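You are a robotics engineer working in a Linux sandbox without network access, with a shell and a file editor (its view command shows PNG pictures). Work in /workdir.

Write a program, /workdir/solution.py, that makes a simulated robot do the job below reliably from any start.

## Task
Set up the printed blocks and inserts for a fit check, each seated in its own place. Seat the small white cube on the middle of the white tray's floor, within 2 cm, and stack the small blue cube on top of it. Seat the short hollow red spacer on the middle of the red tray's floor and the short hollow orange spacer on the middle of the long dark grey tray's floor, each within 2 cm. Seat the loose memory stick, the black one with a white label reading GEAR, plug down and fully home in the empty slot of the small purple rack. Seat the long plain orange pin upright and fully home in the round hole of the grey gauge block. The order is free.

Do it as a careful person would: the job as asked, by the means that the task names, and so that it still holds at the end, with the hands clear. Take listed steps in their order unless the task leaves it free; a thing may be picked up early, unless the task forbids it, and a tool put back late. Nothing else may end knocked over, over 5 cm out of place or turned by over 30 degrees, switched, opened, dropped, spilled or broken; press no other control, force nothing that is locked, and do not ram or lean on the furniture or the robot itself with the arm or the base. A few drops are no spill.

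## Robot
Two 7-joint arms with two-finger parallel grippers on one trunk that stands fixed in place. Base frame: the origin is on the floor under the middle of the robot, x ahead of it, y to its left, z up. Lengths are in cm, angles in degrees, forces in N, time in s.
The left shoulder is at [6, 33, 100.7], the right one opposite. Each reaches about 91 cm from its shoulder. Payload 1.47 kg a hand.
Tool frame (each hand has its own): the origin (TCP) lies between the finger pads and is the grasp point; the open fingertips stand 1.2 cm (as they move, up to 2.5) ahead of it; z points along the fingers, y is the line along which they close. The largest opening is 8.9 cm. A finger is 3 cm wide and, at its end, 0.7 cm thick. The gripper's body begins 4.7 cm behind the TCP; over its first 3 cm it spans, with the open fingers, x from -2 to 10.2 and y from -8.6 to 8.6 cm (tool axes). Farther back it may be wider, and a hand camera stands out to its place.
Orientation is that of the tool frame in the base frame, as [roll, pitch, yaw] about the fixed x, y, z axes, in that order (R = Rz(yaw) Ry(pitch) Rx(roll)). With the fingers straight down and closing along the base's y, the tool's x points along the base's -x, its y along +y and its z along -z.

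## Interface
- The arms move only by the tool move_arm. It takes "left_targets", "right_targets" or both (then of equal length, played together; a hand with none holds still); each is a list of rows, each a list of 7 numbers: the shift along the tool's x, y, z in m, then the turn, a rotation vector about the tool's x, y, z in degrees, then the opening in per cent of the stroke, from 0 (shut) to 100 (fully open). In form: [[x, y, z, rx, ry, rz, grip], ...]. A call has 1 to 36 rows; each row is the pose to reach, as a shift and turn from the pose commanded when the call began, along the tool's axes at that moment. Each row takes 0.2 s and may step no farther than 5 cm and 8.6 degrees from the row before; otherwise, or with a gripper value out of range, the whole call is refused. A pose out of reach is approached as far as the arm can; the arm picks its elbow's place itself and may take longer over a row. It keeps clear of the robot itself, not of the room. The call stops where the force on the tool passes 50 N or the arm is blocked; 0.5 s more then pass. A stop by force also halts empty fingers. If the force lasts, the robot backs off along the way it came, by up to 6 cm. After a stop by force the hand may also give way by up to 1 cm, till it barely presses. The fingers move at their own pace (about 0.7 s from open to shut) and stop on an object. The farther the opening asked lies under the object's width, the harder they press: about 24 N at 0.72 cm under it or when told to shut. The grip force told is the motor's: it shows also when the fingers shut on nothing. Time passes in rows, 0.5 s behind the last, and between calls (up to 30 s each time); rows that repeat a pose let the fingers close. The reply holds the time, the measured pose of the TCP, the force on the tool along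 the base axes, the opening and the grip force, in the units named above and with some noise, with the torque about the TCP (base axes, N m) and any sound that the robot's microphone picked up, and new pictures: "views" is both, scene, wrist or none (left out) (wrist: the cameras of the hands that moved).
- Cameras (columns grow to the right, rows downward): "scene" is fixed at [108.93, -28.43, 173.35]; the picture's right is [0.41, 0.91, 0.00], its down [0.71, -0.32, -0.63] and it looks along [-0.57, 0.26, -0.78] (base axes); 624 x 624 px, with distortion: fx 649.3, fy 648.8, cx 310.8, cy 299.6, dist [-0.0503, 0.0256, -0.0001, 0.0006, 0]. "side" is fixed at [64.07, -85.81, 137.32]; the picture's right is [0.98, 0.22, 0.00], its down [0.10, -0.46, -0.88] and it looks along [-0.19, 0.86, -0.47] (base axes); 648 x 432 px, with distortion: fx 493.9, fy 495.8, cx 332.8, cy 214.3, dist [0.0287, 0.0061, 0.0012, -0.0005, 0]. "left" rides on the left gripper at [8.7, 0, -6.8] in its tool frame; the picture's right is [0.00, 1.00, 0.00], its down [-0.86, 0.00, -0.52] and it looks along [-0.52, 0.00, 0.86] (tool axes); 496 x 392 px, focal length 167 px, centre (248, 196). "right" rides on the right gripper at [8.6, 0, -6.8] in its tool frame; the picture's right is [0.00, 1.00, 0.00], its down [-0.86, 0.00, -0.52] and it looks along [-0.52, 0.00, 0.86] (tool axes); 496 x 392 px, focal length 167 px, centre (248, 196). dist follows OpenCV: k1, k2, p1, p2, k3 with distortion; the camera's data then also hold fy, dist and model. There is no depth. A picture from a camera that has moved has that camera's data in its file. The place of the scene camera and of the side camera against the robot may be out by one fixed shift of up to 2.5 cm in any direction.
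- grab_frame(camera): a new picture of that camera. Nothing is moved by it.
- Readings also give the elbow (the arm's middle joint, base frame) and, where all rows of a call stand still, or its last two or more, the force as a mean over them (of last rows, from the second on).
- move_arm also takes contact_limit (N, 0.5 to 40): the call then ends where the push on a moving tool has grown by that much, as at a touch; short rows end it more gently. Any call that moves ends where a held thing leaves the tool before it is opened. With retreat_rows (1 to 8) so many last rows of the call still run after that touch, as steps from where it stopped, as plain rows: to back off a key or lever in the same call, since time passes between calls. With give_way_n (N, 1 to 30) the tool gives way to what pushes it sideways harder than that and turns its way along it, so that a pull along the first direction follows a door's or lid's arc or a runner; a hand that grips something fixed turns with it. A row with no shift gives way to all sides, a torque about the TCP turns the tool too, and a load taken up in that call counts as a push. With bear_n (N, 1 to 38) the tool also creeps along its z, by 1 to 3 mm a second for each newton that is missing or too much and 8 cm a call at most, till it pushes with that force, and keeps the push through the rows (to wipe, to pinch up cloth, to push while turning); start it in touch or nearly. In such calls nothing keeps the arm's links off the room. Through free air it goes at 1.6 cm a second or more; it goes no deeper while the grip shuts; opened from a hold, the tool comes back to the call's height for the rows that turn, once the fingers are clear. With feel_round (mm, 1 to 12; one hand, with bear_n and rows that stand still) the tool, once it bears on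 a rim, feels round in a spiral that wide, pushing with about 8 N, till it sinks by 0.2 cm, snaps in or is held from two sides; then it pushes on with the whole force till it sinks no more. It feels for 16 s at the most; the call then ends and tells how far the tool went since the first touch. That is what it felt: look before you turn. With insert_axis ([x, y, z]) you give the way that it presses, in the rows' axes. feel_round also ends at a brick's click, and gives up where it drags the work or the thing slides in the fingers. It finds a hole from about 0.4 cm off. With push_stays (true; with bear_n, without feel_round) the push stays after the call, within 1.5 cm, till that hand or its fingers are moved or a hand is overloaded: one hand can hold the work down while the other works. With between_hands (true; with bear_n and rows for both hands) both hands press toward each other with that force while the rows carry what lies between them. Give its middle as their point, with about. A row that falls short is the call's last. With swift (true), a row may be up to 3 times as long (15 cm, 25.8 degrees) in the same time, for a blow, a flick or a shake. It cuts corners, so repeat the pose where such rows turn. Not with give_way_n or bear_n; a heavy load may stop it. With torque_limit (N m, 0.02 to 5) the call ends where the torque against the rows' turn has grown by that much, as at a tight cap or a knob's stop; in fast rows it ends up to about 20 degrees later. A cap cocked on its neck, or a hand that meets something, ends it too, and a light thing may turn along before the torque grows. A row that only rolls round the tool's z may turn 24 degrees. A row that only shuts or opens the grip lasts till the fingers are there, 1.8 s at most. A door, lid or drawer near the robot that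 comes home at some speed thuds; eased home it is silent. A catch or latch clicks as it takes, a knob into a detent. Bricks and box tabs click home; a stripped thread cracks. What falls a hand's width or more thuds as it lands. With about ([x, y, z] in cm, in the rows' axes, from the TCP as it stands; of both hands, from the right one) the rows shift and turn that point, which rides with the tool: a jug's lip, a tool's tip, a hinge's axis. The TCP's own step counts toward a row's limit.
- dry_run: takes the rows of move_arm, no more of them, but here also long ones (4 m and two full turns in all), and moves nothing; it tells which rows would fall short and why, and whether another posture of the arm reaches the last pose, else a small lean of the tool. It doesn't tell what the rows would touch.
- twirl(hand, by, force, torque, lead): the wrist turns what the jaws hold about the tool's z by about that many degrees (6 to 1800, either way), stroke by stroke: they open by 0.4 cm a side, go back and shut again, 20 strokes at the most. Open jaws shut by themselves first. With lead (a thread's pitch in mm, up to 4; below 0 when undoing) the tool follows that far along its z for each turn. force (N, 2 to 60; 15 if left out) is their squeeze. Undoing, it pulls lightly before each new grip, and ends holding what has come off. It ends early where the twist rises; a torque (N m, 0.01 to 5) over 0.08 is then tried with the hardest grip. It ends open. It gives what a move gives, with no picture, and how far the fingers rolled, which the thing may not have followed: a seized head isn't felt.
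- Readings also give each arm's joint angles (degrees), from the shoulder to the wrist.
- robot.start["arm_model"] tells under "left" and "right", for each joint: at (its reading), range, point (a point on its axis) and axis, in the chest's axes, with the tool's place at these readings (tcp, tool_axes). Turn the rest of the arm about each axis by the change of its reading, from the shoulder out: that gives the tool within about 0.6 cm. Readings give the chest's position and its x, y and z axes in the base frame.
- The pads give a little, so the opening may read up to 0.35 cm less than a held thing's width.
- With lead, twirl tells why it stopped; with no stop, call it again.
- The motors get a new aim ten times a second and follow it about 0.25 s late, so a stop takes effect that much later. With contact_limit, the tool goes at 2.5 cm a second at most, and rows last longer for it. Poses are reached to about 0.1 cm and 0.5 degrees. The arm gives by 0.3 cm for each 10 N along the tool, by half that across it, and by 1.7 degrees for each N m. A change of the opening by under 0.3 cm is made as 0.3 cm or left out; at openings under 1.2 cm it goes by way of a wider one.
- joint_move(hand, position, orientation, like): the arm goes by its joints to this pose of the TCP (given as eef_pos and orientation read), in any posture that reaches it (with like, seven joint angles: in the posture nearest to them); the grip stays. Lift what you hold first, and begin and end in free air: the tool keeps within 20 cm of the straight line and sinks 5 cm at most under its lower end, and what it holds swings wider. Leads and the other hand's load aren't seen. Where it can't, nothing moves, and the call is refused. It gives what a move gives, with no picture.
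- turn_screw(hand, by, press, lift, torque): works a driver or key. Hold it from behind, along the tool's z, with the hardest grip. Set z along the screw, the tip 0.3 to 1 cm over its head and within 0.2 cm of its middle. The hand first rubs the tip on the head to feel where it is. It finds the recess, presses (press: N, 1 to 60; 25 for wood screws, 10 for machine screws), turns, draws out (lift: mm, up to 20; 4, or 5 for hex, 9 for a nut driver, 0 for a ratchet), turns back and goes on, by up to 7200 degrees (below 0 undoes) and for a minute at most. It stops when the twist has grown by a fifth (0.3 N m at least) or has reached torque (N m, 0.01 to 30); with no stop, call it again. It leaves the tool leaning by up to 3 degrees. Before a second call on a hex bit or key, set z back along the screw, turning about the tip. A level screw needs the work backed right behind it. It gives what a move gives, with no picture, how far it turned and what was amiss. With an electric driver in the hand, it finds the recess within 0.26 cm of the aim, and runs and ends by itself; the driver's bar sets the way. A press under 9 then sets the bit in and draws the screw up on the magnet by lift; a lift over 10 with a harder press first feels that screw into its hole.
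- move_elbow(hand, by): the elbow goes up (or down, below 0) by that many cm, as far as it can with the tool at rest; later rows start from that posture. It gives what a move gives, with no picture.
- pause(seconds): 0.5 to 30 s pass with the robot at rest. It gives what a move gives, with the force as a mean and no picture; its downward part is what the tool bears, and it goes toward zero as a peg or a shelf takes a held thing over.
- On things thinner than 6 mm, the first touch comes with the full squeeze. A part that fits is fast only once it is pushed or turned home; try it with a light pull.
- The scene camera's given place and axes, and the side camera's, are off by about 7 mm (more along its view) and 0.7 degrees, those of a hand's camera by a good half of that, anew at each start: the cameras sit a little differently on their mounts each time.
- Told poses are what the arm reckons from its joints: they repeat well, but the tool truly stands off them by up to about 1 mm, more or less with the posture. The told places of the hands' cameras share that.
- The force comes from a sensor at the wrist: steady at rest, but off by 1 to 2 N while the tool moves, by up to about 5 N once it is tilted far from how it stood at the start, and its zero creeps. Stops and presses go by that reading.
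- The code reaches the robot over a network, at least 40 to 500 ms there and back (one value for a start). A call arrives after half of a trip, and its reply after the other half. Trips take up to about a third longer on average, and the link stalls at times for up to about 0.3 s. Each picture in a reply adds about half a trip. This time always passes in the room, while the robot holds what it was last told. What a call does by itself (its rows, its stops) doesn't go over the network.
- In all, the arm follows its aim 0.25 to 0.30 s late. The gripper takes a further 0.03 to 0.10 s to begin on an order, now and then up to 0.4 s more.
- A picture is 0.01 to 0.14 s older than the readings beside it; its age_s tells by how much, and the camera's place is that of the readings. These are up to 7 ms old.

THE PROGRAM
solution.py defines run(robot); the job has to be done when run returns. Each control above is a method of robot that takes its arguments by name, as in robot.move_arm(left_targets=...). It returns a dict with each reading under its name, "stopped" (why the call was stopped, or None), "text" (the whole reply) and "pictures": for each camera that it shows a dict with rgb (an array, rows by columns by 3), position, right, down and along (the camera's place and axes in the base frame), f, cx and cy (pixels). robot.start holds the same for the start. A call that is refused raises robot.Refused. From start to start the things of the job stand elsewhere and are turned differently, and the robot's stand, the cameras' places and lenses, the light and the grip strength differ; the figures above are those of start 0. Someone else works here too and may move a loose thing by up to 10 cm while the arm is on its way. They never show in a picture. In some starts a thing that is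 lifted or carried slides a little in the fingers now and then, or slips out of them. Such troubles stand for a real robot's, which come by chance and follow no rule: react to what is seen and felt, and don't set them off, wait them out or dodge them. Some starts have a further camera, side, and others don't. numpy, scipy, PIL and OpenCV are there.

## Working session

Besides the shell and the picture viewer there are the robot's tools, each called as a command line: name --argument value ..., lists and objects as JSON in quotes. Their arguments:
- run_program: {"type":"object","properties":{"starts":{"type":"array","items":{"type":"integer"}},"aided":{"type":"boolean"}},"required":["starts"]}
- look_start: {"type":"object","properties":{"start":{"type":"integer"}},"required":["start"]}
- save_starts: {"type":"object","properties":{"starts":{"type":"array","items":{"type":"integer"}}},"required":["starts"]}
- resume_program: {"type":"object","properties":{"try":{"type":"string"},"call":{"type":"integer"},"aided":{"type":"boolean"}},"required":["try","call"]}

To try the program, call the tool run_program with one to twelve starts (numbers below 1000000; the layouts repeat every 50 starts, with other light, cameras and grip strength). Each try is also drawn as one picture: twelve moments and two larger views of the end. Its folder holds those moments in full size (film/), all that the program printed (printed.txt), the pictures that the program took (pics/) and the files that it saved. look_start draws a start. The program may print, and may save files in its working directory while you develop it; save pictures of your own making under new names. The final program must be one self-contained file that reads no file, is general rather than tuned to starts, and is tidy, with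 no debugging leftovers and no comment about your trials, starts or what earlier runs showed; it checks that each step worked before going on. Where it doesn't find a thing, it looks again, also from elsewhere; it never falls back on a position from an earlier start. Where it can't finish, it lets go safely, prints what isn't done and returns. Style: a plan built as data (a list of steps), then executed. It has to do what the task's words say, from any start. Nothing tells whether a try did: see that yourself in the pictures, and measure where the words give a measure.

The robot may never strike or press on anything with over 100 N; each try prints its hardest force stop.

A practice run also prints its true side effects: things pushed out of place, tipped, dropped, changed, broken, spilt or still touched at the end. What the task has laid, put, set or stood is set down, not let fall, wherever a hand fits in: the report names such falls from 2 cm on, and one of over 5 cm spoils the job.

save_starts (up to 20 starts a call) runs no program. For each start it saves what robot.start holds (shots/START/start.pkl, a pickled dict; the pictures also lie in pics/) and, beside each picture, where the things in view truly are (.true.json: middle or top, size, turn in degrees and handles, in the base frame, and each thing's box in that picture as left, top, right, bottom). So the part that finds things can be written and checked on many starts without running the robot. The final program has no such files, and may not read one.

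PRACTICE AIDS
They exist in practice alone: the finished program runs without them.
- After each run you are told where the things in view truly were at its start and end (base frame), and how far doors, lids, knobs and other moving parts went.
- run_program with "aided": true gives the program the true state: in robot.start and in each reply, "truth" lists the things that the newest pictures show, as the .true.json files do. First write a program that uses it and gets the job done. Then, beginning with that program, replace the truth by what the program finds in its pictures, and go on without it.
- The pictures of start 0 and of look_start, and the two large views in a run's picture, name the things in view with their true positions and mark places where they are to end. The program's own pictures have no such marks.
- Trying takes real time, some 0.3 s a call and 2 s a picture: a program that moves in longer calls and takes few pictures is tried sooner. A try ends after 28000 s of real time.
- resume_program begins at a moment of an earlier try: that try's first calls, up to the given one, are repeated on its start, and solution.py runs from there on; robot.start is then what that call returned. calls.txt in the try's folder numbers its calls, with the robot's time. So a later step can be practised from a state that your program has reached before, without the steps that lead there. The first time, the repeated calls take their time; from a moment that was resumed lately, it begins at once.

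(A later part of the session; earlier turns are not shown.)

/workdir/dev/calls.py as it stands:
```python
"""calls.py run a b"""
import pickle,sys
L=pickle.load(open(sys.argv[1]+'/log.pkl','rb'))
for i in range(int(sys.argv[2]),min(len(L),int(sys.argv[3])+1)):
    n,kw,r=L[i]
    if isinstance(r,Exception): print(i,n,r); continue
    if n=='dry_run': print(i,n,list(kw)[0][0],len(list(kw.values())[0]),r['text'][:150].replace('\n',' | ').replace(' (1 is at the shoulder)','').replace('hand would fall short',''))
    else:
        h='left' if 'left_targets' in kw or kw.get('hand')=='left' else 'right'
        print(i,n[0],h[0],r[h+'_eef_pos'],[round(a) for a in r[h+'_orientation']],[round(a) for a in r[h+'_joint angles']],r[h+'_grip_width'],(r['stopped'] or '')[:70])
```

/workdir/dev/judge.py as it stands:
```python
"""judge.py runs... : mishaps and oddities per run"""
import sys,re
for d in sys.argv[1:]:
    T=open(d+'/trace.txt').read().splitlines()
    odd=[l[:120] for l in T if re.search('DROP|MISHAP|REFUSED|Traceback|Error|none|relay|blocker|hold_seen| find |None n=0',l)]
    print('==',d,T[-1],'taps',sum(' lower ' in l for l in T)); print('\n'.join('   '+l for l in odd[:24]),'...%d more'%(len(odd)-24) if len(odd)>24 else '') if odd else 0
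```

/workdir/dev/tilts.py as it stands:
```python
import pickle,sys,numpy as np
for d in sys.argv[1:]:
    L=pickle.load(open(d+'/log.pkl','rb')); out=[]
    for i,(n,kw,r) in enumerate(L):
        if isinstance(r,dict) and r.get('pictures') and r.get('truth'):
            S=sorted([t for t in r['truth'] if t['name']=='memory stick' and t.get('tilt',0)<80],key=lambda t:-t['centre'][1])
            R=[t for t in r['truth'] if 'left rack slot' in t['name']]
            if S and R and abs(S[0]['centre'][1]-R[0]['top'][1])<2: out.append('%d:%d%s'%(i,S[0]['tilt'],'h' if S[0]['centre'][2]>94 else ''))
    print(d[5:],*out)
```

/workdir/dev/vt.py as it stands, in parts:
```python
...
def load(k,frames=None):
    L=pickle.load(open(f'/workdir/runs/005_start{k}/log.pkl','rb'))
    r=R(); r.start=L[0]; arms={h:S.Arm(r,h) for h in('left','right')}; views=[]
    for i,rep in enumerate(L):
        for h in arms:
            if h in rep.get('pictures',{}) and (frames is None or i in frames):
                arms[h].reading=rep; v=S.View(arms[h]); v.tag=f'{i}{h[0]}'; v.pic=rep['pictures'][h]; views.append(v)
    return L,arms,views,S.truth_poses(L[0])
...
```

```bash
cd /workdir && sed -n '/check stick/,$p' runs/023_start154/trace.txt | head -24; python3 dev/calls.py runs/023_start154 118 140; python3 dev/tilts.py runs/023_*
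```

```text
125 check stick 0.82/0.82 (49.10 2.02 93.91 h0 l90) n=8
128 lower left -0.27
131 take stick left (46.82 2.02 96.46 h0 l50) hold (-0.49 0.00 -3.39 h0 l40) play 1.1
132 MISHAP bring the stick cannot be left at its goal
138 check rack 0.68/0.68 (49.94 -19.99 90.72 h0 l0) n=8
140 bring (49.93 -18.29 93.02 h180 l0) hand (47.38 -18.30 95.30 h-180 l-40) bench 90.02
142 lower left 1.05
145 lower left 0.97
148 lower left 1.05
151 lower left 1.03
154 lower left 1.03
157 lower left 0.03
158 lower left 0.01
162 check stick 0.76/0.64 (49.83 -18.38 93.01 h172 l0) n=1
169 lower right None
174 check stick 0.63/0.53 (49.96 -18.32 93.02 h180 l0) n=1
179 check pin 0.81/0.81 (57.46 10.31 93.01 h76 l0) n=8
182 lower left None
184 take pin left (57.14 10.49 96.32 h-29 l15) hold (-0.50 0.00 -3.28 h0 l-15) play 1.1
187 check gauge 0.76/0.75 (49.98 3.02 91.76 h-0 l0) n=9
189 bring (49.98 3.02 93.51 h330 l0) hand (49.66 3.20 96.81 h-30 l15) bench 90.01
191 lower left 0.01
192 lower left 0.0
196 check pin 0.86/0.67 (50.10 2.92 93.51 h337 l0) n=1
118 m l [48.0, 31.87, 100.62] [180, -30, -23] [-3, -29, 0, 148, 22, 36, -40] 3.01 
119 m l [48.01, 31.86, 100.58] [180, -30, -23] [-3, -29, 0, 148, 22, 36, -40] 8.86 
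120 m l [48.01, 31.86, 100.58] [180, -30, -23] [-3, -29, 0, 148, 22, 36, -40] 8.86 
121 dry_run l 28 every row is in reach
122 dry_run l 28 every row is in reach
123 m l [46.66, 1.93, 103.37] [-180, -50, 0] [-31, -45, 72, 138, 18, 20, 35] 8.86 
124 m l [46.67, 1.97, 103.39] [-180, -50, 0] [-31, -45, 72, 138, 18, 20, 35] 8.86 
125 dry_run l 18 every row is in reach
126 m l [46.82, 2.06, 103.42] [-180, -50, 0] [-31, -44, 72, 138, 18, 20, 34] 4.03 
127 m l [46.81, 2.0, 96.19] [180, -50, 0] [-39, -43, 84, 143, 20, 9, 39] 4.03 stopped in row 31 (left hand): the force on the tool changed by as muc
128 m l [46.8, 1.95, 96.42] [-180, -50, 0] [-38, -43, 84, 143, 19, 10, 39] 4.03 
129 m l [46.82, 1.99, 96.44] [-180, -50, 0] [-38, -43, 84, 143, 19, 10, 39] 1.78 
130 m l [46.79, 2.03, 97.68] [180, -50, 0] [-37, -43, 81, 142, 19, 11, 38] 1.78 
131 dry_run l 14 left : row 11, 12, 13, 14 (row 11: joint 7 at its end; short by 0.3 cm and 35.0 degrees; another posture o
132 m l [46.8, 2.03, 97.67] [180, -50, 0] [-37, -43, 81, 142, 19, 11, 38] 1.78 
133 m l [46.76, 1.97, 100.71] [-180, -50, 0] [-33, -44, 76, 140, 18, 16, 36] 1.78 
134 dry_run l 14 every row is in reach
135 m l [42.59, 1.92, 101.51] [-180, 0, -133] [-38, 40, 100, 106, -39, 84, -63] 1.78 
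136 m l [47.42, -18.3, 101.69] [180, 40, -180] [13, 41, 71, 88, -80, 79, -85] 1.78 
137 m l [47.39, -18.29, 101.7] [180, 40, -180] [13, 41, 71, 88, -80, 80, -85] 1.78 
138 dry_run l 8 every row is in reach
139 m l [47.34, -18.28, 98.28] [180, 40, -180] [12, 43, 70, 91, -83, 78, -82] 1.78 
140 m l [47.5, -18.32, 98.33] [180, 40, 180] [12, 44, 70, 90, -82, 78, -83] 1.78 
023_start150 139:0h 148:0 157:0 163:0 171:0 180:0 183:0 186:0 189:0 193:0 196:0 199:0
023_start151 120:1h 129:0 138:0 144:0 152:0 161:0 164:0 167:0 170:0 174:0 177:0 180:0
023_start152 170:0h 179:0 188:0 192:0 200:0 209:0 212:0 215:0 220:0 224:0 227:0 230:0
023_start153 160:1h 169:0 178:0 183:0 191:0 200:0 203:0 206:0 209:0 213:0 216:0 219:0
023_start154 137:0h 161:0 173:0 178:0 186:0 195:0 198:0 201:0 204:0 208:0 211:0 214:0
023_start155 114:0h 123:0 132:0 136:0 144:0 153:0 156:0 159:0 163:0 167:0 170:0 173:0
023_start157 117:0h 126:0 135:0 141:0 149:0 158:0 161:0 164:0 167:0 171:0 174:0 177:0
023_start158
```

```bash
cd /workdir && python3 - <<'EOF'
import pickle,numpy as np
L=pickle.load(open('/workdir/runs/023_start154/log.pkl','rb'))
for i in range(136,160):
    r=L[i][2]
    if 'left_eef_pos' not in r: continue
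    print(i,r.get('left_eef_pos'),r['left_orientation'],r['left_ft_force'],[ (t.get('centre') or t.get('top'),t.get('tilt'),t['yaw']) for t in r.get('truth',[]) if t['name'] in('memory stick','left rack slot')])
EOF
```

```text
136 [47.42, -18.3, 101.69] [179.9, 40.1, -180.0] [-0.5, 0.4, -0.6] [([49.9, -18.3, 99.3], 0, 91.0), ([50.0, -18.3, 90.4], None, -90.0), ([50.0, -21.7, 93.0], 0, -90.0)]
137 [47.39, -18.29, 101.7] [179.9, 40.1, -180.0] [-0.5, 0.3, -0.5] [([49.9, -18.3, 99.4], 0, 91.0), ([50.0, -18.3, 90.4], None, -90.0), ([50.0, -21.7, 93.0], 0, -90.0)]
139 [47.34, -18.28, 98.28] [179.9, 40.1, -180.0] [-0.7, 0.2, -0.5] [([49.8, -18.3, 95.9], 0, 91.0), ([50.0, -18.3, 90.4], None, -90.0), ([50.0, -21.7, 93.0], 0, -90.0)]
140 [47.5, -18.32, 98.33] [179.8, 39.7, 179.9] [-0.3, 0.3, -0.3] [([50.0, -18.3, 96.0], 1, 91.0), ([50.0, -18.3, 90.4], None, -90.0), ([50.0, -21.7, 93.0], 0, -90.0)]
141 [47.24, -18.36, 96.35] [-179.3, 40.3, -179.6] [-0.5, 0.2, 0.2] [([49.8, -18.4, 94.0], 0, 91.0), ([50.0, -18.3, 90.4], None, -90.0), ([50.0, -21.7, 93.0], 0, -90.0)]
142 [47.3, -18.3, 97.69] [179.7, 40.1, -180.0] [-0.5, 0.1, -0.6] [([49.8, -18.3, 95.4], 0, 91.0), ([50.0, -18.3, 90.4], None, -90.0), ([50.0, -21.7, 93.0], 0, -90.0)]
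143 [47.51, -18.31, 97.69] [179.7, 40.1, -180.0] [-0.7, 0.1, -0.6] [([50.0, -18.3, 95.4], 0, 91.0), ([50.0, -18.3, 90.4], None, -90.0), ([50.0, -21.7, 93.0], 0, -90.0)]
144 [47.63, -18.28, 96.27] [-179.7, 40.0, -179.6] [-0.5, 0.2, -0.7] [([50.1, -18.3, 93.9], 0, 91.0), ([50.0, -18.3, 90.4], None, -90.0), ([50.0, -21.7, 93.0], 0, -90.0)]
145 [47.66, -18.27, 97.72] [-179.8, 39.6, -179.6] [-0.3, 0.2, -0.5] [([50.1, -18.3, 95.4], 0, 91.0), ([50.0, -18.3, 90.4], None, -90.0), ([50.0, -21.7, 93.0], 0, -90.0)]
146 [47.17, -18.26, 97.67] [179.6, 40.1, 179.9] [-0.6, 0.2, -0.8] [([49.7, -18.3, 95.3], 0, 91.0), ([50.0, -18.3, 90.4], None, -90.0), ([50.0, -21.7, 93.0], 0, -90.0)]
147 [47.19, -18.37, 96.35] [-179.8, 40.1, -179.7] [-0.7, 0.2, 0.1] [([49.7, -18.4, 94.0], 0, 91.0), ([50.0, -18.3, 90.4], None, -90.0), ([50.0, -21.7, 93.0], 0, -90.0)]
148 [47.14, -18.34, 97.73] [-179.7, 40.0, -179.7] [-0.8, 0.4, -0.6] [([49.6, -18.4, 95.4], 0, 91.0), ([50.0, -18.3, 90.4], None, -90.0), ([50.0, -21.7, 93.0], 0, -90.0)]
149 [47.77, -18.32, 97.76] [179.6, 40.1, 179.9] [-0.8, 0.4, -0.7] [([50.3, -18.3, 95.4], 0, 91.0), ([50.0, -18.3, 90.4], None, -90.0), ([50.0, -21.7, 93.0], 0, -90.0)]
150 [47.74, -18.33, 96.33] [-179.8, 40.1, -179.7] [-0.9, 0.4, 0.2] [([50.2, -18.3, 94.0], 0, 91.0), ([50.0, -18.3, 90.4], None, -90.0), ([50.0, -21.7, 93.0], 0, -90.0)]
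151 [47.69, -18.32, 97.75] [179.7, 40.1, 179.9] [-0.9, 0.2, -0.5] [([50.2, -18.3, 95.4], 0, 91.0), ([50.0, -18.3, 90.4], None, -90.0), ([50.0, -21.7, 93.0], 0, -90.0)]
152 [47.07, -18.28, 97.68] [-179.7, 40.0, -179.7] [-0.6, 0.4, -0.6] [([49.6, -18.3, 95.3], 0, 91.0), ([50.0, -18.3, 90.4], None, -90.0), ([50.0, -21.7, 93.0], 0, -90.0)]
153 [46.99, -18.26, 96.33] [179.7, 40.1, 179.9] [-0.7, 0.4, 0.4] [([49.5, -18.3, 94.0], 0, 91.0), ([50.0, -18.3, 90.4], None, -90.0), ([50.0, -21.7, 93.0], 0, -90.0)]
154 [46.99, -18.28, 97.75] [-179.7, 40.0, -179.7] [-0.6, 0.4, -0.5] [([49.5, -18.3, 95.4], 0, 91.0), ([50.0, -18.3, 90.4], None, -90.0), ([50.0, -21.7, 93.0], 0, -90.0)]
155 [47.38, -18.3, 97.7] [179.7, 40.0, 179.9] [-0.7, 0.7, -0.6] [([49.9, -18.3, 95.4], 0, 91.0), ([50.0, -18.3, 90.4], None, -90.0), ([50.0, -21.7, 93.0], 0, -90.0)]
156 [47.38, -18.27, 95.33] [-179.7, 40.0, -179.7] [-0.5, 0.4, 0.6] [([49.9, -18.3, 93.0], 0, 91.0), ([50.0, -18.3, 90.4], None, -90.0), ([50.0, -21.7, 93.0], 0, -90.0)]
157 [47.35, -18.33, 95.34] [-179.7, 40.1, -179.7] [-0.6, 0.6, 0.2] [([49.9, -18.4, 93.0], 0, 91.0), ([50.0, -18.4, 90.4], None, -90.0), ([50.0, -21.8, 93.0], 0, -90.0)]
158 [47.34, -18.34, 95.34] [-179.9, 39.7, -179.9] [-0.7, 0.5, -0.4] [([49.9, -18.4, 93.0], 0, 91.0), ([50.0, -18.4, 90.4], None, -90.0), ([50.0, -21.8, 93.0], 0, -90.0)]
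159 [47.29, -18.37, 102.3] [179.6, 39.8, 179.8] [-0.7, 0.5, -0.3] [([49.9, -18.4, 93.0], 0, 91.0), ([50.0, -18.4, 90.4], None, -90.0), ([50.0, -21.8, 93.0], 0, -90.0)]
```

run_program --starts '[20,21,22,23,24,25,26,27,28,29]'

```text
start 20: the program ran to its end; ended at 350 s after 176 calls; force stops 0; side effects: none; picture: runs/024_start20/film.png
truly, at the start (base frame, cm): printed test cube middle [51.0, -4.1, 91.0], turned -152.0 degrees; finished parts tray top [73.0, -8.5, 90.3], turned -90.0 degrees; printed test cube middle [61.8, -8.5, 91.0], turned -166.0 degrees; printed spacer middle [51.1, -34.4, 91.0], turned 123.0 degrees; scrap tray top [64.5, -33.2, 90.3], turned -174.0 degrees; printed spacer middle [46.9, 5.8, 91.0], turned 137.0 degrees; small prints tray top [55.9, 22.2, 90.3], turned 178.0 degrees; memory stick middle [54.1, 2.0, 93.9], turned -90.0 degrees; left rack slot top [55.0, -18.3, 90.4], turned -90.0 degrees; printed test pin middle [52.6, -12.1, 93.0], turned 139.0 degrees; gauge bore top [55.0, 3.0, 90.5], turned -90.0 degrees; memory stick middle [55.0, -21.7, 93.0], turned -90.0 degrees; stick rack middle [55.0, -20.0, 90.7], turned -90.0 degrees; bore gauge middle [55.0, 3.0, 91.7], turned -90.0 degrees; small prints tray middle [55.9, 22.2, 91.2], turned 178.0 degrees; scrap tray middle [64.5, -33.2, 91.7], turned -174.0 degrees
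truly, at the end (base frame, cm): printed test cube middle [73.0, -8.4, 91.4], turned -150.0 degrees; finished parts tray top [73.0, -8.5, 90.3], turned -90.0 degrees; printed test cube middle [73.0, -8.4, 93.4], turned -165.0 degrees; printed spacer middle [64.5, -33.2, 91.4], turned 118.0 degrees; scrap tray top [64.5, -33.2, 90.3], turned -174.0 degrees; printed spacer middle [56.0, 22.2, 91.4], turned 133.0 degrees; small prints tray top [55.9, 22.2, 90.3], turned 178.0 degrees; memory stick middle [55.0, -18.3, 93.0], turned 90.0 degrees; left rack slot top [55.0, -18.3, 90.4], turned -90.0 degrees; printed test pin middle [55.0, 2.9, 93.5], turned 142.0 degrees; gauge bore top [55.0, 2.9, 90.5], turned -88.0 degrees
truly, parts that move: printer print button slides from 0 (shut) to 2 (open) mm: -0 at the start, -0 to -0 on the way, -0 at the end; printer power switch turns from -12 (shut) to 12 (open) degrees: 12 at the start, 12 to 12 on the way, 12 at the end; printer unload button slides from 0 (shut) to 2 (open) mm: -0 at the start, -0 to -0 on the way, -0 at the end; printer load button slides from 0 (shut) to 2 (open) mm: -0 at the start, -0 to -0 on the way, -0 at the end; printer bed out button slides from 0 (shut) to 2 (open) mm: -0 at the start, -0 to -0 on the way, -0 at the end; printer home button slides from 0 (shut) to 2 (open) mm: -0 at the start, -0 to -0 on the way, -0 at the end; printer heat button slides from 0 (shut) to 2 (open) mm: -0 at the start, -0 to -0 on the way, -0 at the end; printer stop button slides from 0 (shut) to 2 (open) mm: -0 at the start, -0 to -0 on the way, -0 at the end
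Everything is seated.

start 21: the program ran to its end; ended at 608 s after 270 calls; force stops 0; side effects: none; picture: runs/024_start21/film.png
truly, at the start (base frame, cm): printed test cube middle [38.9, 5.2, 91.0], turned -19.0 degrees; finished parts tray top [67.1, -6.0, 90.3], turned 79.0 degrees; printed test cube middle [53.9, -9.1, 91.0], turned 132.0 degrees; printed spacer middle [49.5, -46.5, 91.0], turned -40.0 degrees; scrap tray top [68.2, -29.6, 90.3], turned -87.0 degrees; printed spacer middle [38.0, -7.1, 91.0], turned -167.0 degrees; small prints tray top [63.4, 32.8, 90.3], turned -85.0 degrees; memory stick middle [49.1, 2.0, 93.9], turned -90.0 degrees; left rack slot top [50.0, -18.3, 90.4], turned -90.0 degrees; printed test pin middle [45.2, 28.9, 93.0], turned 155.0 degrees; gauge bore top [50.0, 3.0, 90.5], turned -90.0 degrees; memory stick middle [50.0, -21.7, 93.0], turned -90.0 degrees; stick rack middle [50.0, -20.0, 90.7], turned -90.0 degrees; bore gauge middle [50.0, 3.0, 91.7], turned -90.0 degrees; small prints tray middle [63.4, 32.8, 91.2], turned -85.0 degrees; printer purge button middle [76.9, 16.5, 105.2], slid to -0.0 (shut 0.0, open 0.2)
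truly, at the end (base frame, cm): printed test cube middle [67.2, -6.0, 91.4], turned -25.0 degrees; finished parts tray top [67.1, -6.0, 90.3], turned 79.0 degrees; printed test cube middle [67.2, -6.0, 93.4], turned 140.0 degrees; printed spacer middle [68.2, -29.6, 91.4], turned -37.0 degrees; scrap tray top [68.2, -29.6, 90.3], turned -87.0 degrees; printed spacer middle [63.4, 32.7, 91.4], turned -155.0 degrees; small prints tray top [63.4, 32.8, 90.3], turned -85.0 degrees; memory stick middle [49.9, -18.3, 93.0], turned -90.0 degrees; left rack slot top [50.0, -18.3, 90.4], turned -90.0 degrees; printed test pin middle [49.8, 2.9, 93.5], turned 151.0 degrees; gauge bore top [49.9, 2.9, 90.5], turned -91.0 degrees
truly, parts that move: printer purge button slides from 0 (shut) to 2 (open) mm: -0 at the start, -0 to -0 on the way, -0 at the end; printer print button slides from 0 (shut) to 2 (open) mm: -0 at the start, -0 to -0 on the way, -0 at the end; printer stop button slides from 0 (shut) to 2 (open) mm: -0 at the start, -0 to -0 on the way, -0 at the end; dryer start button slides from 0 (shut) to 2 (open) mm: -0 at the start, -0 to -0 on the way, -0 at the end; printer unload button slides from 0 (shut) to 2 (open) mm: -0 at the start, -0 to -0 on the way, -0 at the end; printer power switch turns from -12 (shut) to 12 (open) degrees: 12 at the start, 12 to 12 on the way, 12 at the end; printer home button slides from 0 (shut) to 2 (open) mm: -0 at the start, -0 to -0 on the way, -0 at the end; printer load button slides from 0 (shut) to 2 (open) mm: -0 at the start, -0 to -0 on the way, -0 at the end
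red spacer: the fingers did not close on the red spacer
pin: no grip on the pin suits
pin: stopped in row 14 (left hand): the held thing left the tool; the commanded pose is now the measured one
Everything is seated.

start 22: the program ran to its end; ended at 450 s after 215 calls; force stops 0; side effects: none; picture: runs/024_start22/film.png
truly, at the start (base frame, cm): printed test cube middle [39.6, -4.8, 91.0], turned 69.0 degrees; finished parts tray top [61.6, -2.5, 90.3], turned 115.0 degrees; printed test cube middle [45.4, -10.7, 91.0], turned -178.0 degrees; printed spacer middle [52.4, -44.2, 91.0], turned -16.0 degrees; scrap tray top [57.6, -33.5, 90.3], turned 174.0 degrees; printed spacer middle [37.0, 1.7, 91.0], turned 113.0 degrees; small prints tray top [55.2, 32.9, 90.3], turned 0.0 degrees; memory stick middle [44.1, 2.0, 93.9], turned -90.0 degrees; left rack slot top [45.0, -18.3, 90.4], turned -90.0 degrees; printed test pin middle [33.6, 45.1, 91.2], turned -14.0 degrees; gauge bore top [45.0, 3.0, 90.5], turned -90.0 degrees; memory stick middle [45.0, -21.7, 93.0], turned -90.0 degrees; stick rack middle [45.0, -20.0, 90.7], turned -90.0 degrees; bore gauge middle [45.0, 3.0, 91.7], turned -90.0 degrees; printer purge button middle [71.9, 16.5, 105.2], slid to -0.0 (shut 0.0, open 0.2); finished parts tray middle [61.6, -2.5, 91.5], turned 115.0 degrees
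truly, at the end (base frame, cm): printed test cube middle [61.7, -2.4, 91.4], turned 70.0 degrees; finished parts tray top [61.6, -2.5, 90.3], turned 115.0 degrees; printed test cube middle [61.7, -2.4, 93.4], turned -170.0 degrees; printed spacer middle [57.6, -33.5, 91.4], turned -25.0 degrees; scrap tray top [57.6, -33.5, 90.3], turned 174.0 degrees; printed spacer middle [55.3, 32.8, 91.4], turned 118.0 degrees; small prints tray top [55.2, 32.9, 90.3], turned 0.0 degrees; memory stick middle [45.0, -18.3, 93.0], turned -90.0 degrees; left rack slot top [45.0, -18.3, 90.4], turned -90.0 degrees; printed test pin middle [45.1, 2.9, 93.5], turned 1.0 degrees; gauge bore top [45.1, 2.9, 90.5], turned -91.0 degrees; memory stick middle [45.0, -21.7, 93.0], turned -90.0 degrees
truly, parts that move: printer purge button slides from 0 (shut) to 2 (open) mm: -0 at the start, -0 to -0 on the way, -0 at the end; printer print button slides from 0 (shut) to 2 (open) mm: -0 at the start, -0 to -0 on the way, -0 at the end; printer stop button slides from 0 (shut) to 2 (open) mm: -0 at the start, -0 to -0 on the way, -0 at the end; printer load button slides from 0 (shut) to 2 (open) mm: -0 at the start, -0 to -0 on the way, -0 at the end; printer bed out button slides from 0 (shut) to 2 (open) mm: -0 at the start, -0 to -0 on the way, -0 at the end; dryer start button slides from 0 (shut) to 2 (open) mm: -0 at the start, -0 to -0 on the way, -0 at the end; printer power switch turns from -12 (shut) to 12 (open) degrees: 12 at the start, 12 to 12 on the way, 12 at the end
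pin: the right hand fell short of its pose
putting down: the right hand fell short of its pose
putting down: the right hand fell short of its pose
pin: the right hand fell short of its pose
Everything is seated.

start 23: the program ran to its end; ended at 396 s after 185 calls; force stops 0; side effects: none; picture: runs/024_start23/film.png
truly, at the start (base frame, cm): printed test cube middle [46.7, 20.9, 91.0], turned -152.0 degrees; finished parts tray top [64.7, 7.0, 90.3], turned -101.0 degrees; printed test cube middle [54.6, -10.0, 91.0], turned 158.0 degrees; printed spacer middle [43.0, -40.8, 91.0], turned -83.0 degrees; scrap tray top [51.4, -26.6, 90.3], turned -176.0 degrees; printed spacer middle [38.3, -12.0, 91.0], turned 128.0 degrees; small prints tray top [47.4, 46.3, 90.3], turned -42.0 degrees; memory stick middle [49.1, 7.0, 93.9], turned -90.0 degrees; left rack slot top [50.0, -13.3, 90.4], turned -90.0 degrees; printed test pin middle [42.2, -7.3, 93.0], turned 138.0 degrees; gauge bore top [50.0, 8.0, 90.5], turned -90.0 degrees; memory stick middle [50.0, -16.7, 93.0], turned -90.0 degrees; stick rack middle [50.0, -15.0, 90.7], turned -90.0 degrees; scrap tray middle [51.4, -26.6, 91.7], turned -176.0 degrees; bore gauge middle [50.0, 8.0, 91.7], turned -90.0 degrees; finished parts tray middle [64.7, 7.0, 91.5], turned -101.0 degrees
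truly, at the end (base frame, cm): printed test cube middle [64.7, 7.1, 91.4], turned -146.0 degrees; finished parts tray top [64.7, 7.0, 90.3], turned -101.0 degrees; printed test cube middle [64.8, 7.1, 93.4], turned 155.0 degrees; printed spacer middle [51.4, -26.7, 91.4], turned -85.0 degrees; scrap tray top [51.4, -26.6, 90.3], turned -176.0 degrees; printed spacer middle [47.5, 46.4, 91.4], turned 127.0 degrees; small prints tray top [47.4, 46.3, 90.3], turned -42.0 degrees; memory stick middle [50.0, -13.3, 93.0], turned 90.0 degrees; left rack slot top [50.1, -13.2, 90.4], turned -90.0 degrees; printed test pin middle [50.0, 8.0, 93.5], turned 135.0 degrees; gauge bore top [50.0, 8.0, 90.5], turned -90.0 degrees; small prints tray middle [47.4, 46.3, 91.2], turned -42.0 degrees
truly, parts that move: printer stop button slides from 0 (shut) to 2 (open) mm: -0 at the start, -0 to -0 on the way, -0 at the end; printer load button slides from 0 (shut) to 2 (open) mm: -0 at the start, -0 to -0 on the way, -0 at the end; printer power switch turns from -12 (shut) to 12 (open) degrees: 12 at the start, 12 to 12 on the way, 12 at the end; printer purge button slides from 0 (shut) to 2 (open) mm: -0 at the start, -0 to -0 on the way, -0 at the end; printer bed out button slides from 0 (shut) to 2 (open) mm: -0 at the start, -0 to -0 on the way, -0 at the end; printer unload button slides from 0 (shut) to 2 (open) mm: -0 at the start, -0 to -0 on the way, -0 at the end; printer home button slides from 0 (shut) to 2 (open) mm: -0 at the start, -0 to -0 on the way, -0 at the end; printer print button slides from 0 (shut) to 2 (open) mm: -0 at the start, -0 to -0 on the way, -0 at the end
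Everything is seated.

start 24: the program ran to its end; ended at 388 s after 191 calls; force stops 0; side effects: none; picture: runs/024_start24/film.png
truly, at the start (base frame, cm): printed test cube middle [40.6, -2.4, 91.0], turned -149.0 degrees; finished parts tray top [60.8, 1.3, 90.3], turned 88.0 degrees; printed test cube middle [52.9, -14.8, 91.0], turned 123.0 degrees; printed spacer middle [45.0, -39.5, 91.0], turned 19.0 degrees; scrap tray top [65.1, -27.2, 90.3], turned -78.0 degrees; printed spacer middle [32.1, 7.1, 91.0], turned 98.0 degrees; small prints tray top [54.5, 42.1, 90.3], turned -76.0 degrees; memory stick middle [44.1, 7.0, 93.9], turned -90.0 degrees; left rack slot top [45.0, -13.3, 90.4], turned -90.0 degrees; printed test pin middle [38.9, 26.0, 93.0], turned -25.0 degrees; gauge bore top [45.0, 8.0, 90.5], turned -90.0 degrees; bore gauge middle [45.0, 8.0, 91.7], turned -90.0 degrees; memory stick middle [45.0, -16.7, 93.0], turned -90.0 degrees; stick rack middle [45.0, -15.0, 90.7], turned -90.0 degrees; printer purge button middle [71.9, 21.5, 105.2], slid to -0.0 (shut 0.0, open 0.2); printer heat button middle [71.9, 24.7, 105.2], slid to -0.0 (shut 0.0, open 0.2)
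truly, at the end (base frame, cm): printed test cube middle [60.8, 1.3, 91.4], turned -152.0 degrees; finished parts tray top [60.8, 1.3, 90.3], turned 88.0 degrees; printed test cube middle [60.9, 1.2, 93.4], turned 118.0 degrees; printed spacer middle [65.0, -27.3, 91.4], turned 11.0 degrees; scrap tray top [65.1, -27.2, 90.3], turned -78.0 degrees; printed spacer middle [54.4, 42.1, 91.4], turned 123.0 degrees; small prints tray top [54.5, 42.1, 90.3], turned -76.0 degrees; memory stick middle [45.0, -13.4, 93.0], turned -90.0 degrees; left rack slot top [45.0, -13.3, 90.4], turned -90.0 degrees; printed test pin middle [45.1, 7.9, 93.5], turned -25.0 degrees; gauge bore top [45.1, 7.9, 90.5], turned -90.0 degrees; small prints tray middle [54.5, 42.1, 91.2], turned -76.0 degrees
truly, parts that move: printer purge button slides from 0 (shut) to 2 (open) mm: -0 at the start, -0 to -0 on the way, -0 at the end; printer heat button slides from 0 (shut) to 2 (open) mm: -0 at the start, -0 to -0 on the way, -0 at the end; printer print button slides from 0 (shut) to 2 (open) mm: -0 at the start, -0 to -0 on the way, -0 at the end; printer home button slides from 0 (shut) to 2 (open) mm: -0 at the start, -0 to -0 on the way, -0 at the end; printer stop button slides from 0 (shut) to 2 (open) mm: -0 at the start, -0 to -0 on the way, -0 at the end; dryer start button slides from 0 (shut) to 2 (open) mm: -0 at the start, -0 to -0 on the way, -0 at the end; printer power switch turns from -12 (shut) to 12 (open) degrees: 12 at the start, 12 to 12 on the way, 12 at the end
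white cube: the fingers did not close on the white cube
Everything is seated.

start 25: the program ran to its end; ended at 336 s after 175 calls; force stops 0; side effects: none; picture: runs/024_start25/film.png
truly, at the start (base frame, cm): printed test cube middle [34.8, 14.2, 91.0], turned -21.0 degrees; finished parts tray top [58.6, 5.4, 90.3], turned 83.0 degrees; printed test cube middle [54.6, -11.5, 91.0], turned 103.0 degrees; printed spacer middle [39.7, -20.1, 91.0], turned -89.0 degrees; scrap tray top [65.4, -30.3, 90.3], turned -175.0 degrees; printed spacer middle [34.4, -10.5, 91.0], turned 128.0 degrees; small prints tray top [45.8, 38.5, 90.3], turned 117.0 degrees; memory stick middle [44.1, 7.0, 93.9], turned -90.0 degrees; left rack slot top [45.0, -13.3, 90.4], turned -90.0 degrees; printed test pin middle [40.5, -4.1, 93.0], turned -48.0 degrees; gauge bore top [45.0, 8.0, 90.5], turned -90.0 degrees; memory stick middle [45.0, -16.7, 93.0], turned -90.0 degrees; stick rack middle [45.0, -15.0, 90.7], turned -90.0 degrees; bore gauge middle [45.0, 8.0, 91.7], turned -90.0 degrees; scrap tray middle [65.4, -30.3, 91.7], turned -175.0 degrees; finished parts tray middle [58.6, 5.4, 91.5], turned 83.0 degrees
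truly, at the end (base frame, cm): printed test cube middle [58.7, 5.2, 91.4], turned -23.0 degrees; finished parts tray top [58.6, 5.4, 90.3], turned 83.0 degrees; printed test cube middle [58.8, 5.2, 93.4], turned 112.0 degrees; printed spacer middle [65.6, -30.5, 91.4], turned -145.0 degrees; scrap tray top [65.4, -30.3, 90.3], turned -175.0 degrees; printed spacer middle [45.8, 38.4, 91.4], turned 135.0 degrees; small prints tray top [45.8, 38.5, 90.3], turned 117.0 degrees; memory stick middle [45.3, -13.4, 93.0], turned -94.0 degrees; left rack slot top [45.5, -13.3, 90.4], turned -94.0 degrees; printed test pin middle [45.0, 8.0, 93.5], turned -51.0 degrees; gauge bore top [45.0, 8.0, 90.5], turned -90.0 degrees; small prints tray middle [45.8, 38.5, 91.2], turned 117.0 degrees
truly, parts that move: printer print button slides from 0 (shut) to 2 (open) mm: -0 at the start, -0 to -0 on the way, -0 at the end; printer heat button slides from 0 (shut) to 2 (open) mm: -0 at the start, -0 to -0 on the way, -0 at the end; printer stop button slides from 0 (shut) to 2 (open) mm: -0 at the start, -0 to -0 on the way, -0 at the end; printer purge button slides from 0 (shut) to 2 (open) mm: -0 at the start, -0 to -0 on the way, -0 at the end; printer load button slides from 0 (shut) to 2 (open) mm: -0 at the start, -0 to -0 on the way, -0 at the end; printer bed out button slides from 0 (shut) to 2 (open) mm: -0 at the start, -0 to -0 on the way, -0 at the end; dryer start button slides from 0 (shut) to 2 (open) mm: -0 at the start, -0 to -0 on the way, -0 at the end; printer power switch turns from -12 (shut) to 12 (open) degrees: 12 at the start, 12 to 12 on the way, 12 at the end
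Everything is seated.

start 26: the program ran to its end; ended at 442 s after 229 calls; force stops 0; side effects: none; picture: runs/024_start26/film.png
truly, at the start (base frame, cm): printed test cube middle [44.2, 6.8, 91.0], turned -82.0 degrees; finished parts tray top [65.6, 2.2, 90.3], turned 87.0 degrees; printed test cube middle [54.6, -6.3, 91.0], turned -178.0 degrees; printed spacer middle [38.9, -25.2, 91.0], turned 51.0 degrees; scrap tray top [55.4, -30.8, 90.3], turned -88.0 degrees; printed spacer middle [36.9, -11.5, 91.0], turned 69.0 degrees; small prints tray top [48.0, 48.8, 90.3], turned -17.0 degrees; memory stick middle [49.1, 7.0, 93.9], turned -90.0 degrees; left rack slot top [50.0, -13.3, 90.4], turned -90.0 degrees; printed test pin middle [44.1, 15.9, 93.0], turned 1.0 degrees; gauge bore top [50.0, 8.0, 90.5], turned -90.0 degrees; memory stick middle [50.0, -16.7, 93.0], turned -90.0 degrees; stick rack middle [50.0, -15.0, 90.7], turned -90.0 degrees; bore gauge middle [50.0, 8.0, 91.7], turned -90.0 degrees; scrap tray middle [55.4, -30.8, 91.7], turned -88.0 degrees; finished parts tray middle [65.6, 2.2, 91.5], turned 87.0 degrees
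truly, at the end (base frame, cm): printed test cube middle [65.6, 2.1, 91.4], turned -78.0 degrees; finished parts tray top [65.6, 2.2, 90.3], turned 87.0 degrees; printed test cube middle [65.4, 2.1, 93.4], turned -168.0 degrees; printed spacer middle [55.4, -30.8, 91.4], turned 61.0 degrees; scrap tray top [55.4, -30.8, 90.3], turned -88.0 degrees; printed spacer middle [48.0, 48.8, 91.4], turned 172.0 degrees; small prints tray top [48.0, 48.8, 90.3], turned -17.0 degrees; memory stick middle [50.0, -13.3, 93.0], turned 90.0 degrees; left rack slot top [50.0, -13.3, 90.4], turned -90.0 degrees; printed test pin middle [50.1, 7.9, 93.5], turned -1.0 degrees; gauge bore top [50.1, 7.9, 90.5], turned -90.0 degrees; small prints tray middle [48.0, 48.8, 91.2], turned -17.0 degrees
truly, parts that move: printer print button slides from 0 (shut) to 2 (open) mm: -0 at the start, -0 to -0 on the way, -0 at the end; printer load button slides from 0 (shut) to 2 (open) mm: -0 at the start, -0 to -0 on the way, -0 at the end; printer stop button slides from 0 (shut) to 2 (open) mm: -0 at the start, -0 to -0 on the way, -0 at the end; printer bed out button slides from 0 (shut) to 2 (open) mm: -0 at the start, -0 to -0 on the way, -0 at the end; printer power switch turns from -12 (shut) to 12 (open) degrees: 12 at the start, 12 to 12 on the way, 12 at the end
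red spacer: the fingers did not close on the red spacer
orange spacer: stopped in row 35 (left hand): the held thing left the tool; the commanded pose is now the measured one
Everything is seated.

start 27: the program ran to its end; ended at 416 s after 179 calls; force stops 0; side effects: none; picture: runs/024_start27/film.png
truly, at the start (base frame, cm): printed test cube middle [48.2, 3.8, 91.0], turned -143.0 degrees; finished parts tray top [73.0, -8.5, 90.3], turned -90.0 degrees; printed test cube middle [55.5, -5.0, 91.0], turned -134.0 degrees; printed spacer middle [60.0, -39.2, 91.0], turned -177.0 degrees; scrap tray top [72.2, -33.6, 90.3], turned -13.0 degrees; printed spacer middle [49.7, -3.8, 91.0], turned -77.0 degrees; small prints tray top [61.1, 46.6, 90.3], turned 122.0 degrees; memory stick middle [54.1, 2.0, 93.9], turned -90.0 degrees; left rack slot top [55.0, -18.3, 90.4], turned -90.0 degrees; printed test pin middle [61.6, 4.3, 93.0], turned -173.0 degrees; gauge bore top [55.0, 3.0, 90.5], turned -90.0 degrees; bore gauge middle [55.0, 3.0, 91.7], turned -90.0 degrees; memory stick middle [55.0, -21.7, 93.0], turned -90.0 degrees; stick rack middle [55.0, -20.0, 90.7], turned -90.0 degrees
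truly, at the end (base frame, cm): printed test cube middle [73.1, -8.5, 91.4], turned -150.0 degrees; finished parts tray top [73.0, -8.5, 90.3], turned -90.0 degrees; printed test cube middle [73.2, -8.6, 93.4], turned -135.0 degrees; printed spacer middle [72.2, -33.7, 91.4], turned -171.0 degrees; scrap tray top [72.2, -33.6, 90.3], turned -13.0 degrees; printed spacer middle [61.1, 46.5, 91.4], turned -75.0 degrees; small prints tray top [61.1, 46.6, 90.3], turned 122.0 degrees; memory stick middle [55.0, -18.3, 93.0], turned 90.0 degrees; left rack slot top [55.0, -18.3, 90.4], turned -90.0 degrees; printed test pin middle [55.0, 2.9, 93.5], turned -177.0 degrees; gauge bore top [55.0, 2.9, 90.5], turned -90.0 degrees
truly, parts that move: printer print button slides from 0 (shut) to 2 (open) mm: -0 at the start, -0 to -0 on the way, -0 at the end; printer power switch turns from -12 (shut) to 12 (open) degrees: 12 at the start, 12 to 12 on the way, 12 at the end; dryer start button slides from 0 (shut) to 2 (open) mm: -0 at the start, -0 to -0 on the way, -0 at the end; printer stop button slides from 0 (shut) to 2 (open) mm: -0 at the start, -0 to -0 on the way, -0 at the end; printer bed out button slides from 0 (shut) to 2 (open) mm: -0 at the start, -0 to -0 on the way, -0 at the end; printer load button slides from 0 (shut) to 2 (open) mm: -0 at the start, -0 to -0 on the way, -0 at the end
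Everything is seated.

start 28: the program ran to its end; ended at 526 s after 252 calls; force stops 0; side effects: none; picture: runs/024_start28/film.png
truly, at the start (base frame, cm): printed test cube middle [34.4, 14.7, 91.0], turned -35.0 degrees; finished parts tray top [63.0, -3.5, 90.3], turned -90.0 degrees; printed test cube middle [51.1, -14.4, 91.0], turned 65.0 degrees; printed spacer middle [56.9, -40.1, 91.0], turned 41.0 degrees; scrap tray top [56.5, -25.4, 90.3], turned 1.0 degrees; printed spacer middle [37.4, 3.7, 91.0], turned -130.0 degrees; small prints tray top [47.1, 45.5, 90.3], turned -45.0 degrees; memory stick middle [44.1, 7.0, 93.9], turned -90.0 degrees; left rack slot top [45.0, -13.3, 90.4], turned -90.0 degrees; printed test pin middle [57.2, 17.0, 93.0], turned 171.0 degrees; gauge bore top [45.0, 8.0, 90.5], turned -90.0 degrees; bore gauge middle [45.0, 8.0, 91.7], turned -90.0 degrees; memory stick middle [45.0, -16.7, 93.0], turned -90.0 degrees; stick rack middle [45.0, -15.0, 90.7], turned -90.0 degrees; printer purge button middle [71.9, 21.5, 105.2], slid to -0.0 (shut 0.0, open 0.2); small prints tray middle [47.1, 45.5, 91.2], turned -45.0 degrees
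truly, at the end (base frame, cm): printed test cube middle [63.1, -3.5, 91.4], turned -45.0 degrees; finished parts tray top [63.0, -3.5, 90.3], turned -90.0 degrees; printed test cube middle [63.1, -3.6, 93.4], turned 120.0 degrees; printed spacer middle [56.5, -25.5, 91.4], turned -28.0 degrees; scrap tray top [56.5, -25.4, 90.3], turned 1.0 degrees; printed spacer middle [47.1, 45.4, 91.4], turned -67.0 degrees; small prints tray top [47.1, 45.5, 90.3], turned -45.0 degrees; memory stick middle [45.0, -13.3, 93.0], turned -90.0 degrees; left rack slot top [45.0, -13.3, 90.4], turned -90.0 degrees; printed test pin middle [45.1, 8.0, 93.5], turned 6.0 degrees; gauge bore top [45.1, 8.0, 90.5], turned -90.0 degrees; small prints tray middle [47.1, 45.5, 91.2], turned -45.0 degrees
truly, parts that move: printer purge button slides from 0 (shut) to 2 (open) mm: -0 at the start, -0 to -0 on the way, -0 at the end; printer print button slides from 0 (shut) to 2 (open) mm: -0 at the start, -0 to -0 on the way, -0 at the end; printer heat button slides from 0 (shut) to 2 (open) mm: -0 at the start, -0 to -0 on the way, -0 at the end; printer home button slides from 0 (shut) to 2 (open) mm: -0 at the start, -0 to -0 on the way, -0 at the end; dryer start button slides from 0 (shut) to 2 (open) mm: -0 at the start, -0 to -0 on the way, -0 at the end; printer unload button slides from 0 (shut) to 2 (open) mm: -0 at the start, -0 to -0 on the way, -0 at the end; printer power switch turns from -12 (shut) to 12 (open) degrees: 12 at the start, 12 to 12 on the way, 12 at the end; printer stop button slides from 0 (shut) to 2 (open) mm: -0 at the start, -0 to -0 on the way, -0 at the end
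red spacer: the right hand fell short of its pose
red spacer: stopped in row 21 (right hand): the held thing left the tool; the commanded pose is now the measured one
pin: stopped in row 5 (left hand): the held thing left the tool; the commanded pose is now the measured one
pin: the fingers did not close on the pin
Everything is seated.

start 29: the program ran to its end; ended at 415 s after 181 calls; force stops 0; side effects: none; picture: runs/024_start29/film.png
truly, at the start (base frame, cm): printed test cube middle [44.2, 7.1, 91.0], turned -66.0 degrees; finished parts tray top [66.4, 3.0, 90.3], turned 75.0 degrees; printed test cube middle [59.4, -14.8, 91.0], turned -132.0 degrees; printed spacer middle [43.8, -22.6, 91.0], turned -28.0 degrees; scrap tray top [63.5, -27.1, 90.3], turned -28.0 degrees; printed spacer middle [39.9, 3.3, 91.0], turned -126.0 degrees; small prints tray top [44.7, 41.2, 90.3], turned -82.0 degrees; memory stick middle [49.1, 7.0, 93.9], turned -90.0 degrees; left rack slot top [50.0, -13.3, 90.4], turned -90.0 degrees; printed test pin middle [44.9, -7.5, 93.0], turned 76.0 degrees; gauge bore top [50.0, 8.0, 90.5], turned -90.0 degrees; bore gauge middle [50.0, 8.0, 91.7], turned -90.0 degrees; memory stick middle [50.0, -16.7, 93.0], turned -90.0 degrees; small prints tray middle [44.7, 41.2, 91.2], turned -82.0 degrees; stick rack middle [50.0, -15.0, 90.7], turned -90.0 degrees; finished parts tray middle [66.4, 3.0, 91.5], turned 75.0 degrees
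truly, at the end (base frame, cm): printed test cube middle [66.6, 2.9, 91.4], turned -120.0 degrees; finished parts tray top [66.4, 3.0, 90.3], turned 75.0 degrees; printed test cube middle [66.5, 2.9, 93.4], turned -135.0 degrees; printed spacer middle [63.4, -27.1, 91.4], turned -24.0 degrees; scrap tray top [63.5, -27.1, 90.3], turned -28.0 degrees; printed spacer middle [44.7, 41.2, 91.4], turned -122.0 degrees; small prints tray top [44.7, 41.2, 90.3], turned -82.0 degrees; memory stick middle [49.9, -13.3, 93.0], turned 90.0 degrees; left rack slot top [50.0, -13.3, 90.4], turned -90.0 degrees; printed test pin middle [50.1, 8.0, 93.5], turned 80.0 degrees; gauge bore top [50.1, 7.9, 90.5], turned -90.0 degrees; small prints tray middle [44.7, 41.2, 91.2], turned -82.0 degrees
truly, parts that move: printer print button slides from 0 (shut) to 2 (open) mm: -0 at the start, -0 to -0 on the way, -0 at the end; printer heat button slides from 0 (shut) to 2 (open) mm: -0 at the start, -0 to -0 on the way, -0 at the end; printer stop button slides from 0 (shut) to 2 (open) mm: -0 at the start, -0 to -0 on the way, -0 at the end; printer purge button slides from 0 (shut) to 2 (open) mm: -0 at the start, -0 to -0 on the way, -0 at the end; printer load button slides from 0 (shut) to 2 (open) mm: -0 at the start, -0 to -0 on the way, -0 at the end; printer bed out button slides from 0 (shut) to 2 (open) mm: -0 at the start, -0 to -0 on the way, -0 at the end; printer unload button slides from 0 (shut) to 2 (open) mm: -0 at the start, -0 to -0 on the way, -0 at the end; printer power switch turns from -12 (shut) to 12 (open) degrees: 12 at the start, 12 to 12 on the way, 12 at the end
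Everything is seated.
```

```bash
cd /workdir && python3 dev/judge.py runs/024_*; sed -n '/check pin/,$p' runs/024_start22/trace.txt | head -50; head -3 runs/024_start22/trace.txt
```

```text
== runs/024_start20 177 cpu 37 taps 15
== runs/024_start21 271 cpu 46 taps 17
   71 MISHAP take the fingers did not close on the red spacer
   83 find red spacer 0.91 (53.28 -49.97 91.02 h6 l0) n=2
   160 route pin none
   162 route pin none
   162 relay pin None
   162 blocker pin None
   162 MISHAP perform no grip on the pin suits
   165 check pin 0.00/0.53 None n=0
   217 MISHAP bring stopped in row 14 (left hand): the held thing left the tool; the commanded pose is now the measured one
   230 find pin 0.84 (45.98 14.95 92.99 h-13 l0) n=2 
== runs/024_start22 216 cpu 36 taps 17
   51 hold_seen blue cube (-0.50 0.00 -2.27 h0 l-30) -> (-0.44 0.00 -2.33 h0 l-30)
   142 MISHAP bring the right hand fell short of its pose
   144 MISHAP perform the right hand fell short of its pose
   163 find pin 0.81 (40.45 -7.78 91.14 h38 l90) n=2
   164 MISHAP park the right hand fell short of its pose
   172 REFUSED joint_move it found no way there; nothing moved
   216 REFUSED joint_move it found no way there; nothing moved 
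== runs/024_start23 186 cpu 33 taps 17
== runs/024_start24 192 cpu 33 taps 16
   28 MISHAP take the fingers did not close on the white cube
   40 find white cube 0.77 (36.79 3.13 91.09 h30 l0) n=2 
== runs/024_start25 176 cpu 35 taps 16
   112 hold_seen stick (-0.49 0.00 -3.39 h0 l40) -> (-0.62 0.00 -3.28 h0 l40) 
== runs/024_start26 230 cpu 41 taps 17
   69 MISHAP take the fingers did not close on the red spacer
   81 find red spacer 0.88 (40.53 -30.21 90.99 h15 l0) n=2
   112 MISHAP bring stopped in row 35 (left hand): the held thing left the tool; the commanded pose is now the measured one
   125 find orange spacer 0.77 (43.18 34.49 90.96 h-12 l0) n=2 
== runs/024_start27 180 cpu 31 taps 15
== runs/024_start28 253 cpu 39 taps 18
   61 MISHAP perform the right hand fell short of its pose
   76 MISHAP bring stopped in row 21 (right hand): the held thing left the tool; the commanded pose is now the measured one
   89 find red spacer 0.89 (56.00 -37.06 91.01 h-11 l0) n=2
   174 MISHAP bring stopped in row 5 (left hand): the held thing left the tool; the commanded pose is now the measured one
   187 find pin 0.77 (55.24 13.94 91.18 h57 l90) n=2
   187 route pin none
   188 route pin none
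   189 relay pin (46.40 -3.60 91.18 h0 l90)
   197 MISHAP take the fingers did not close on the pin
   209 find pin 0.80 (64.81 21.05 91.18 h162 l90) n=2 
== runs/024_start29 182 cpu 34 taps 15
133 check pin 0.83/0.83 (33.58 45.22 91.14 h76 l90) n=3
136 lower right -0.18
139 take pin right (32.74 41.95 92.90 h76 l50) hold (0.83 0.00 -3.72 h0 l40) play 0.7
142 MISHAP bring the right hand fell short of its pose
144 MISHAP perform the right hand fell short of its pose
151 lower right -0.08
157 check gauge 0.72/0.72 (45.02 3.06 91.69 h-0 l0) n=9
163 find pin 0.81 (40.45 -7.78 91.14 h38 l90) n=2
164 MISHAP park the right hand fell short of its pose
167 check pin 0.83/0.83 (40.46 -7.78 91.14 h38 l90) n=3
170 check gauge 0.73/0.73 (45.03 3.06 91.68 h-0 l0) n=10
172 REFUSED joint_move it found no way there; nothing moved
176 check pin 0.84/0.84 (40.47 -7.78 91.14 h38 l90) n=4
179 lower left -0.23
182 take pin left (37.81 -9.87 92.89 h38 l50) hold (0.83 0.00 -3.72 h0 l40) play 1.1
185 check gauge 0.67/0.67 (45.03 3.05 91.68 h-0 l0) n=11
187 bring (45.03 3.05 93.43 h45 l0) hand (46.28 4.29 96.81 h45 l-40) bench 89.93
188 lower left 3.02
190 lower left 0.0
194 check pin 0.83/0.60 (45.26 3.02 93.43 h36 l0) n=1
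197 check pin 0.79/0.61 (45.20 3.01 93.42 h37 l0) n=2
197 check gauge 0.73/0.73 (45.05 3.05 91.67 h-0 l0) n=12
200 check stick 0.55/0.48 (44.91 -18.24 92.93 h-4 l0) n=2
200 check rack 0.74/0.74 (45.02 -19.95 90.61 h0 l0) n=8
203 check orange spacer 0.89/0.90 (55.19 32.94 91.26 h340 l0) n=2
203 check dark tray 0.86/0.86 (55.17 32.99 91.16 h90 l0) n=8
208 check red spacer 0.78/0.83 (57.63 -33.46 91.26 h366 l0) n=2
208 check red tray 0.92/0.92 (57.63 -33.44 91.66 h84 l0) n=7
211 check blue cube 0.71/0.71 (61.68 -2.38 93.26 h370 l0) n=2
211 check white cube  (61.73 -2.39 91.26 h70 l0) n=2
214 check white cube  (61.73 -2.39 91.26 h70 l0) n=2
214 check white tray 0.79/0.68 (61.64 -2.44 91.41 h25 l0) n=10
216 REFUSED joint_move it found no way there; nothing moved
216 cpu 36
13 discover bench 90.07 white tray:0.87 red tray:0.88 dark tray:0.82 gauge:0.63 rack:0.73
20 discover bench 90.01 pin:0.84 stick:0.69 white cube:0.70 blue cube:0.59 red spacer:0.80 orange spacer:0.83
24 check white cube 0.79/0.79 (39.61 -4.73 91.00 h69 l0) n=8
```

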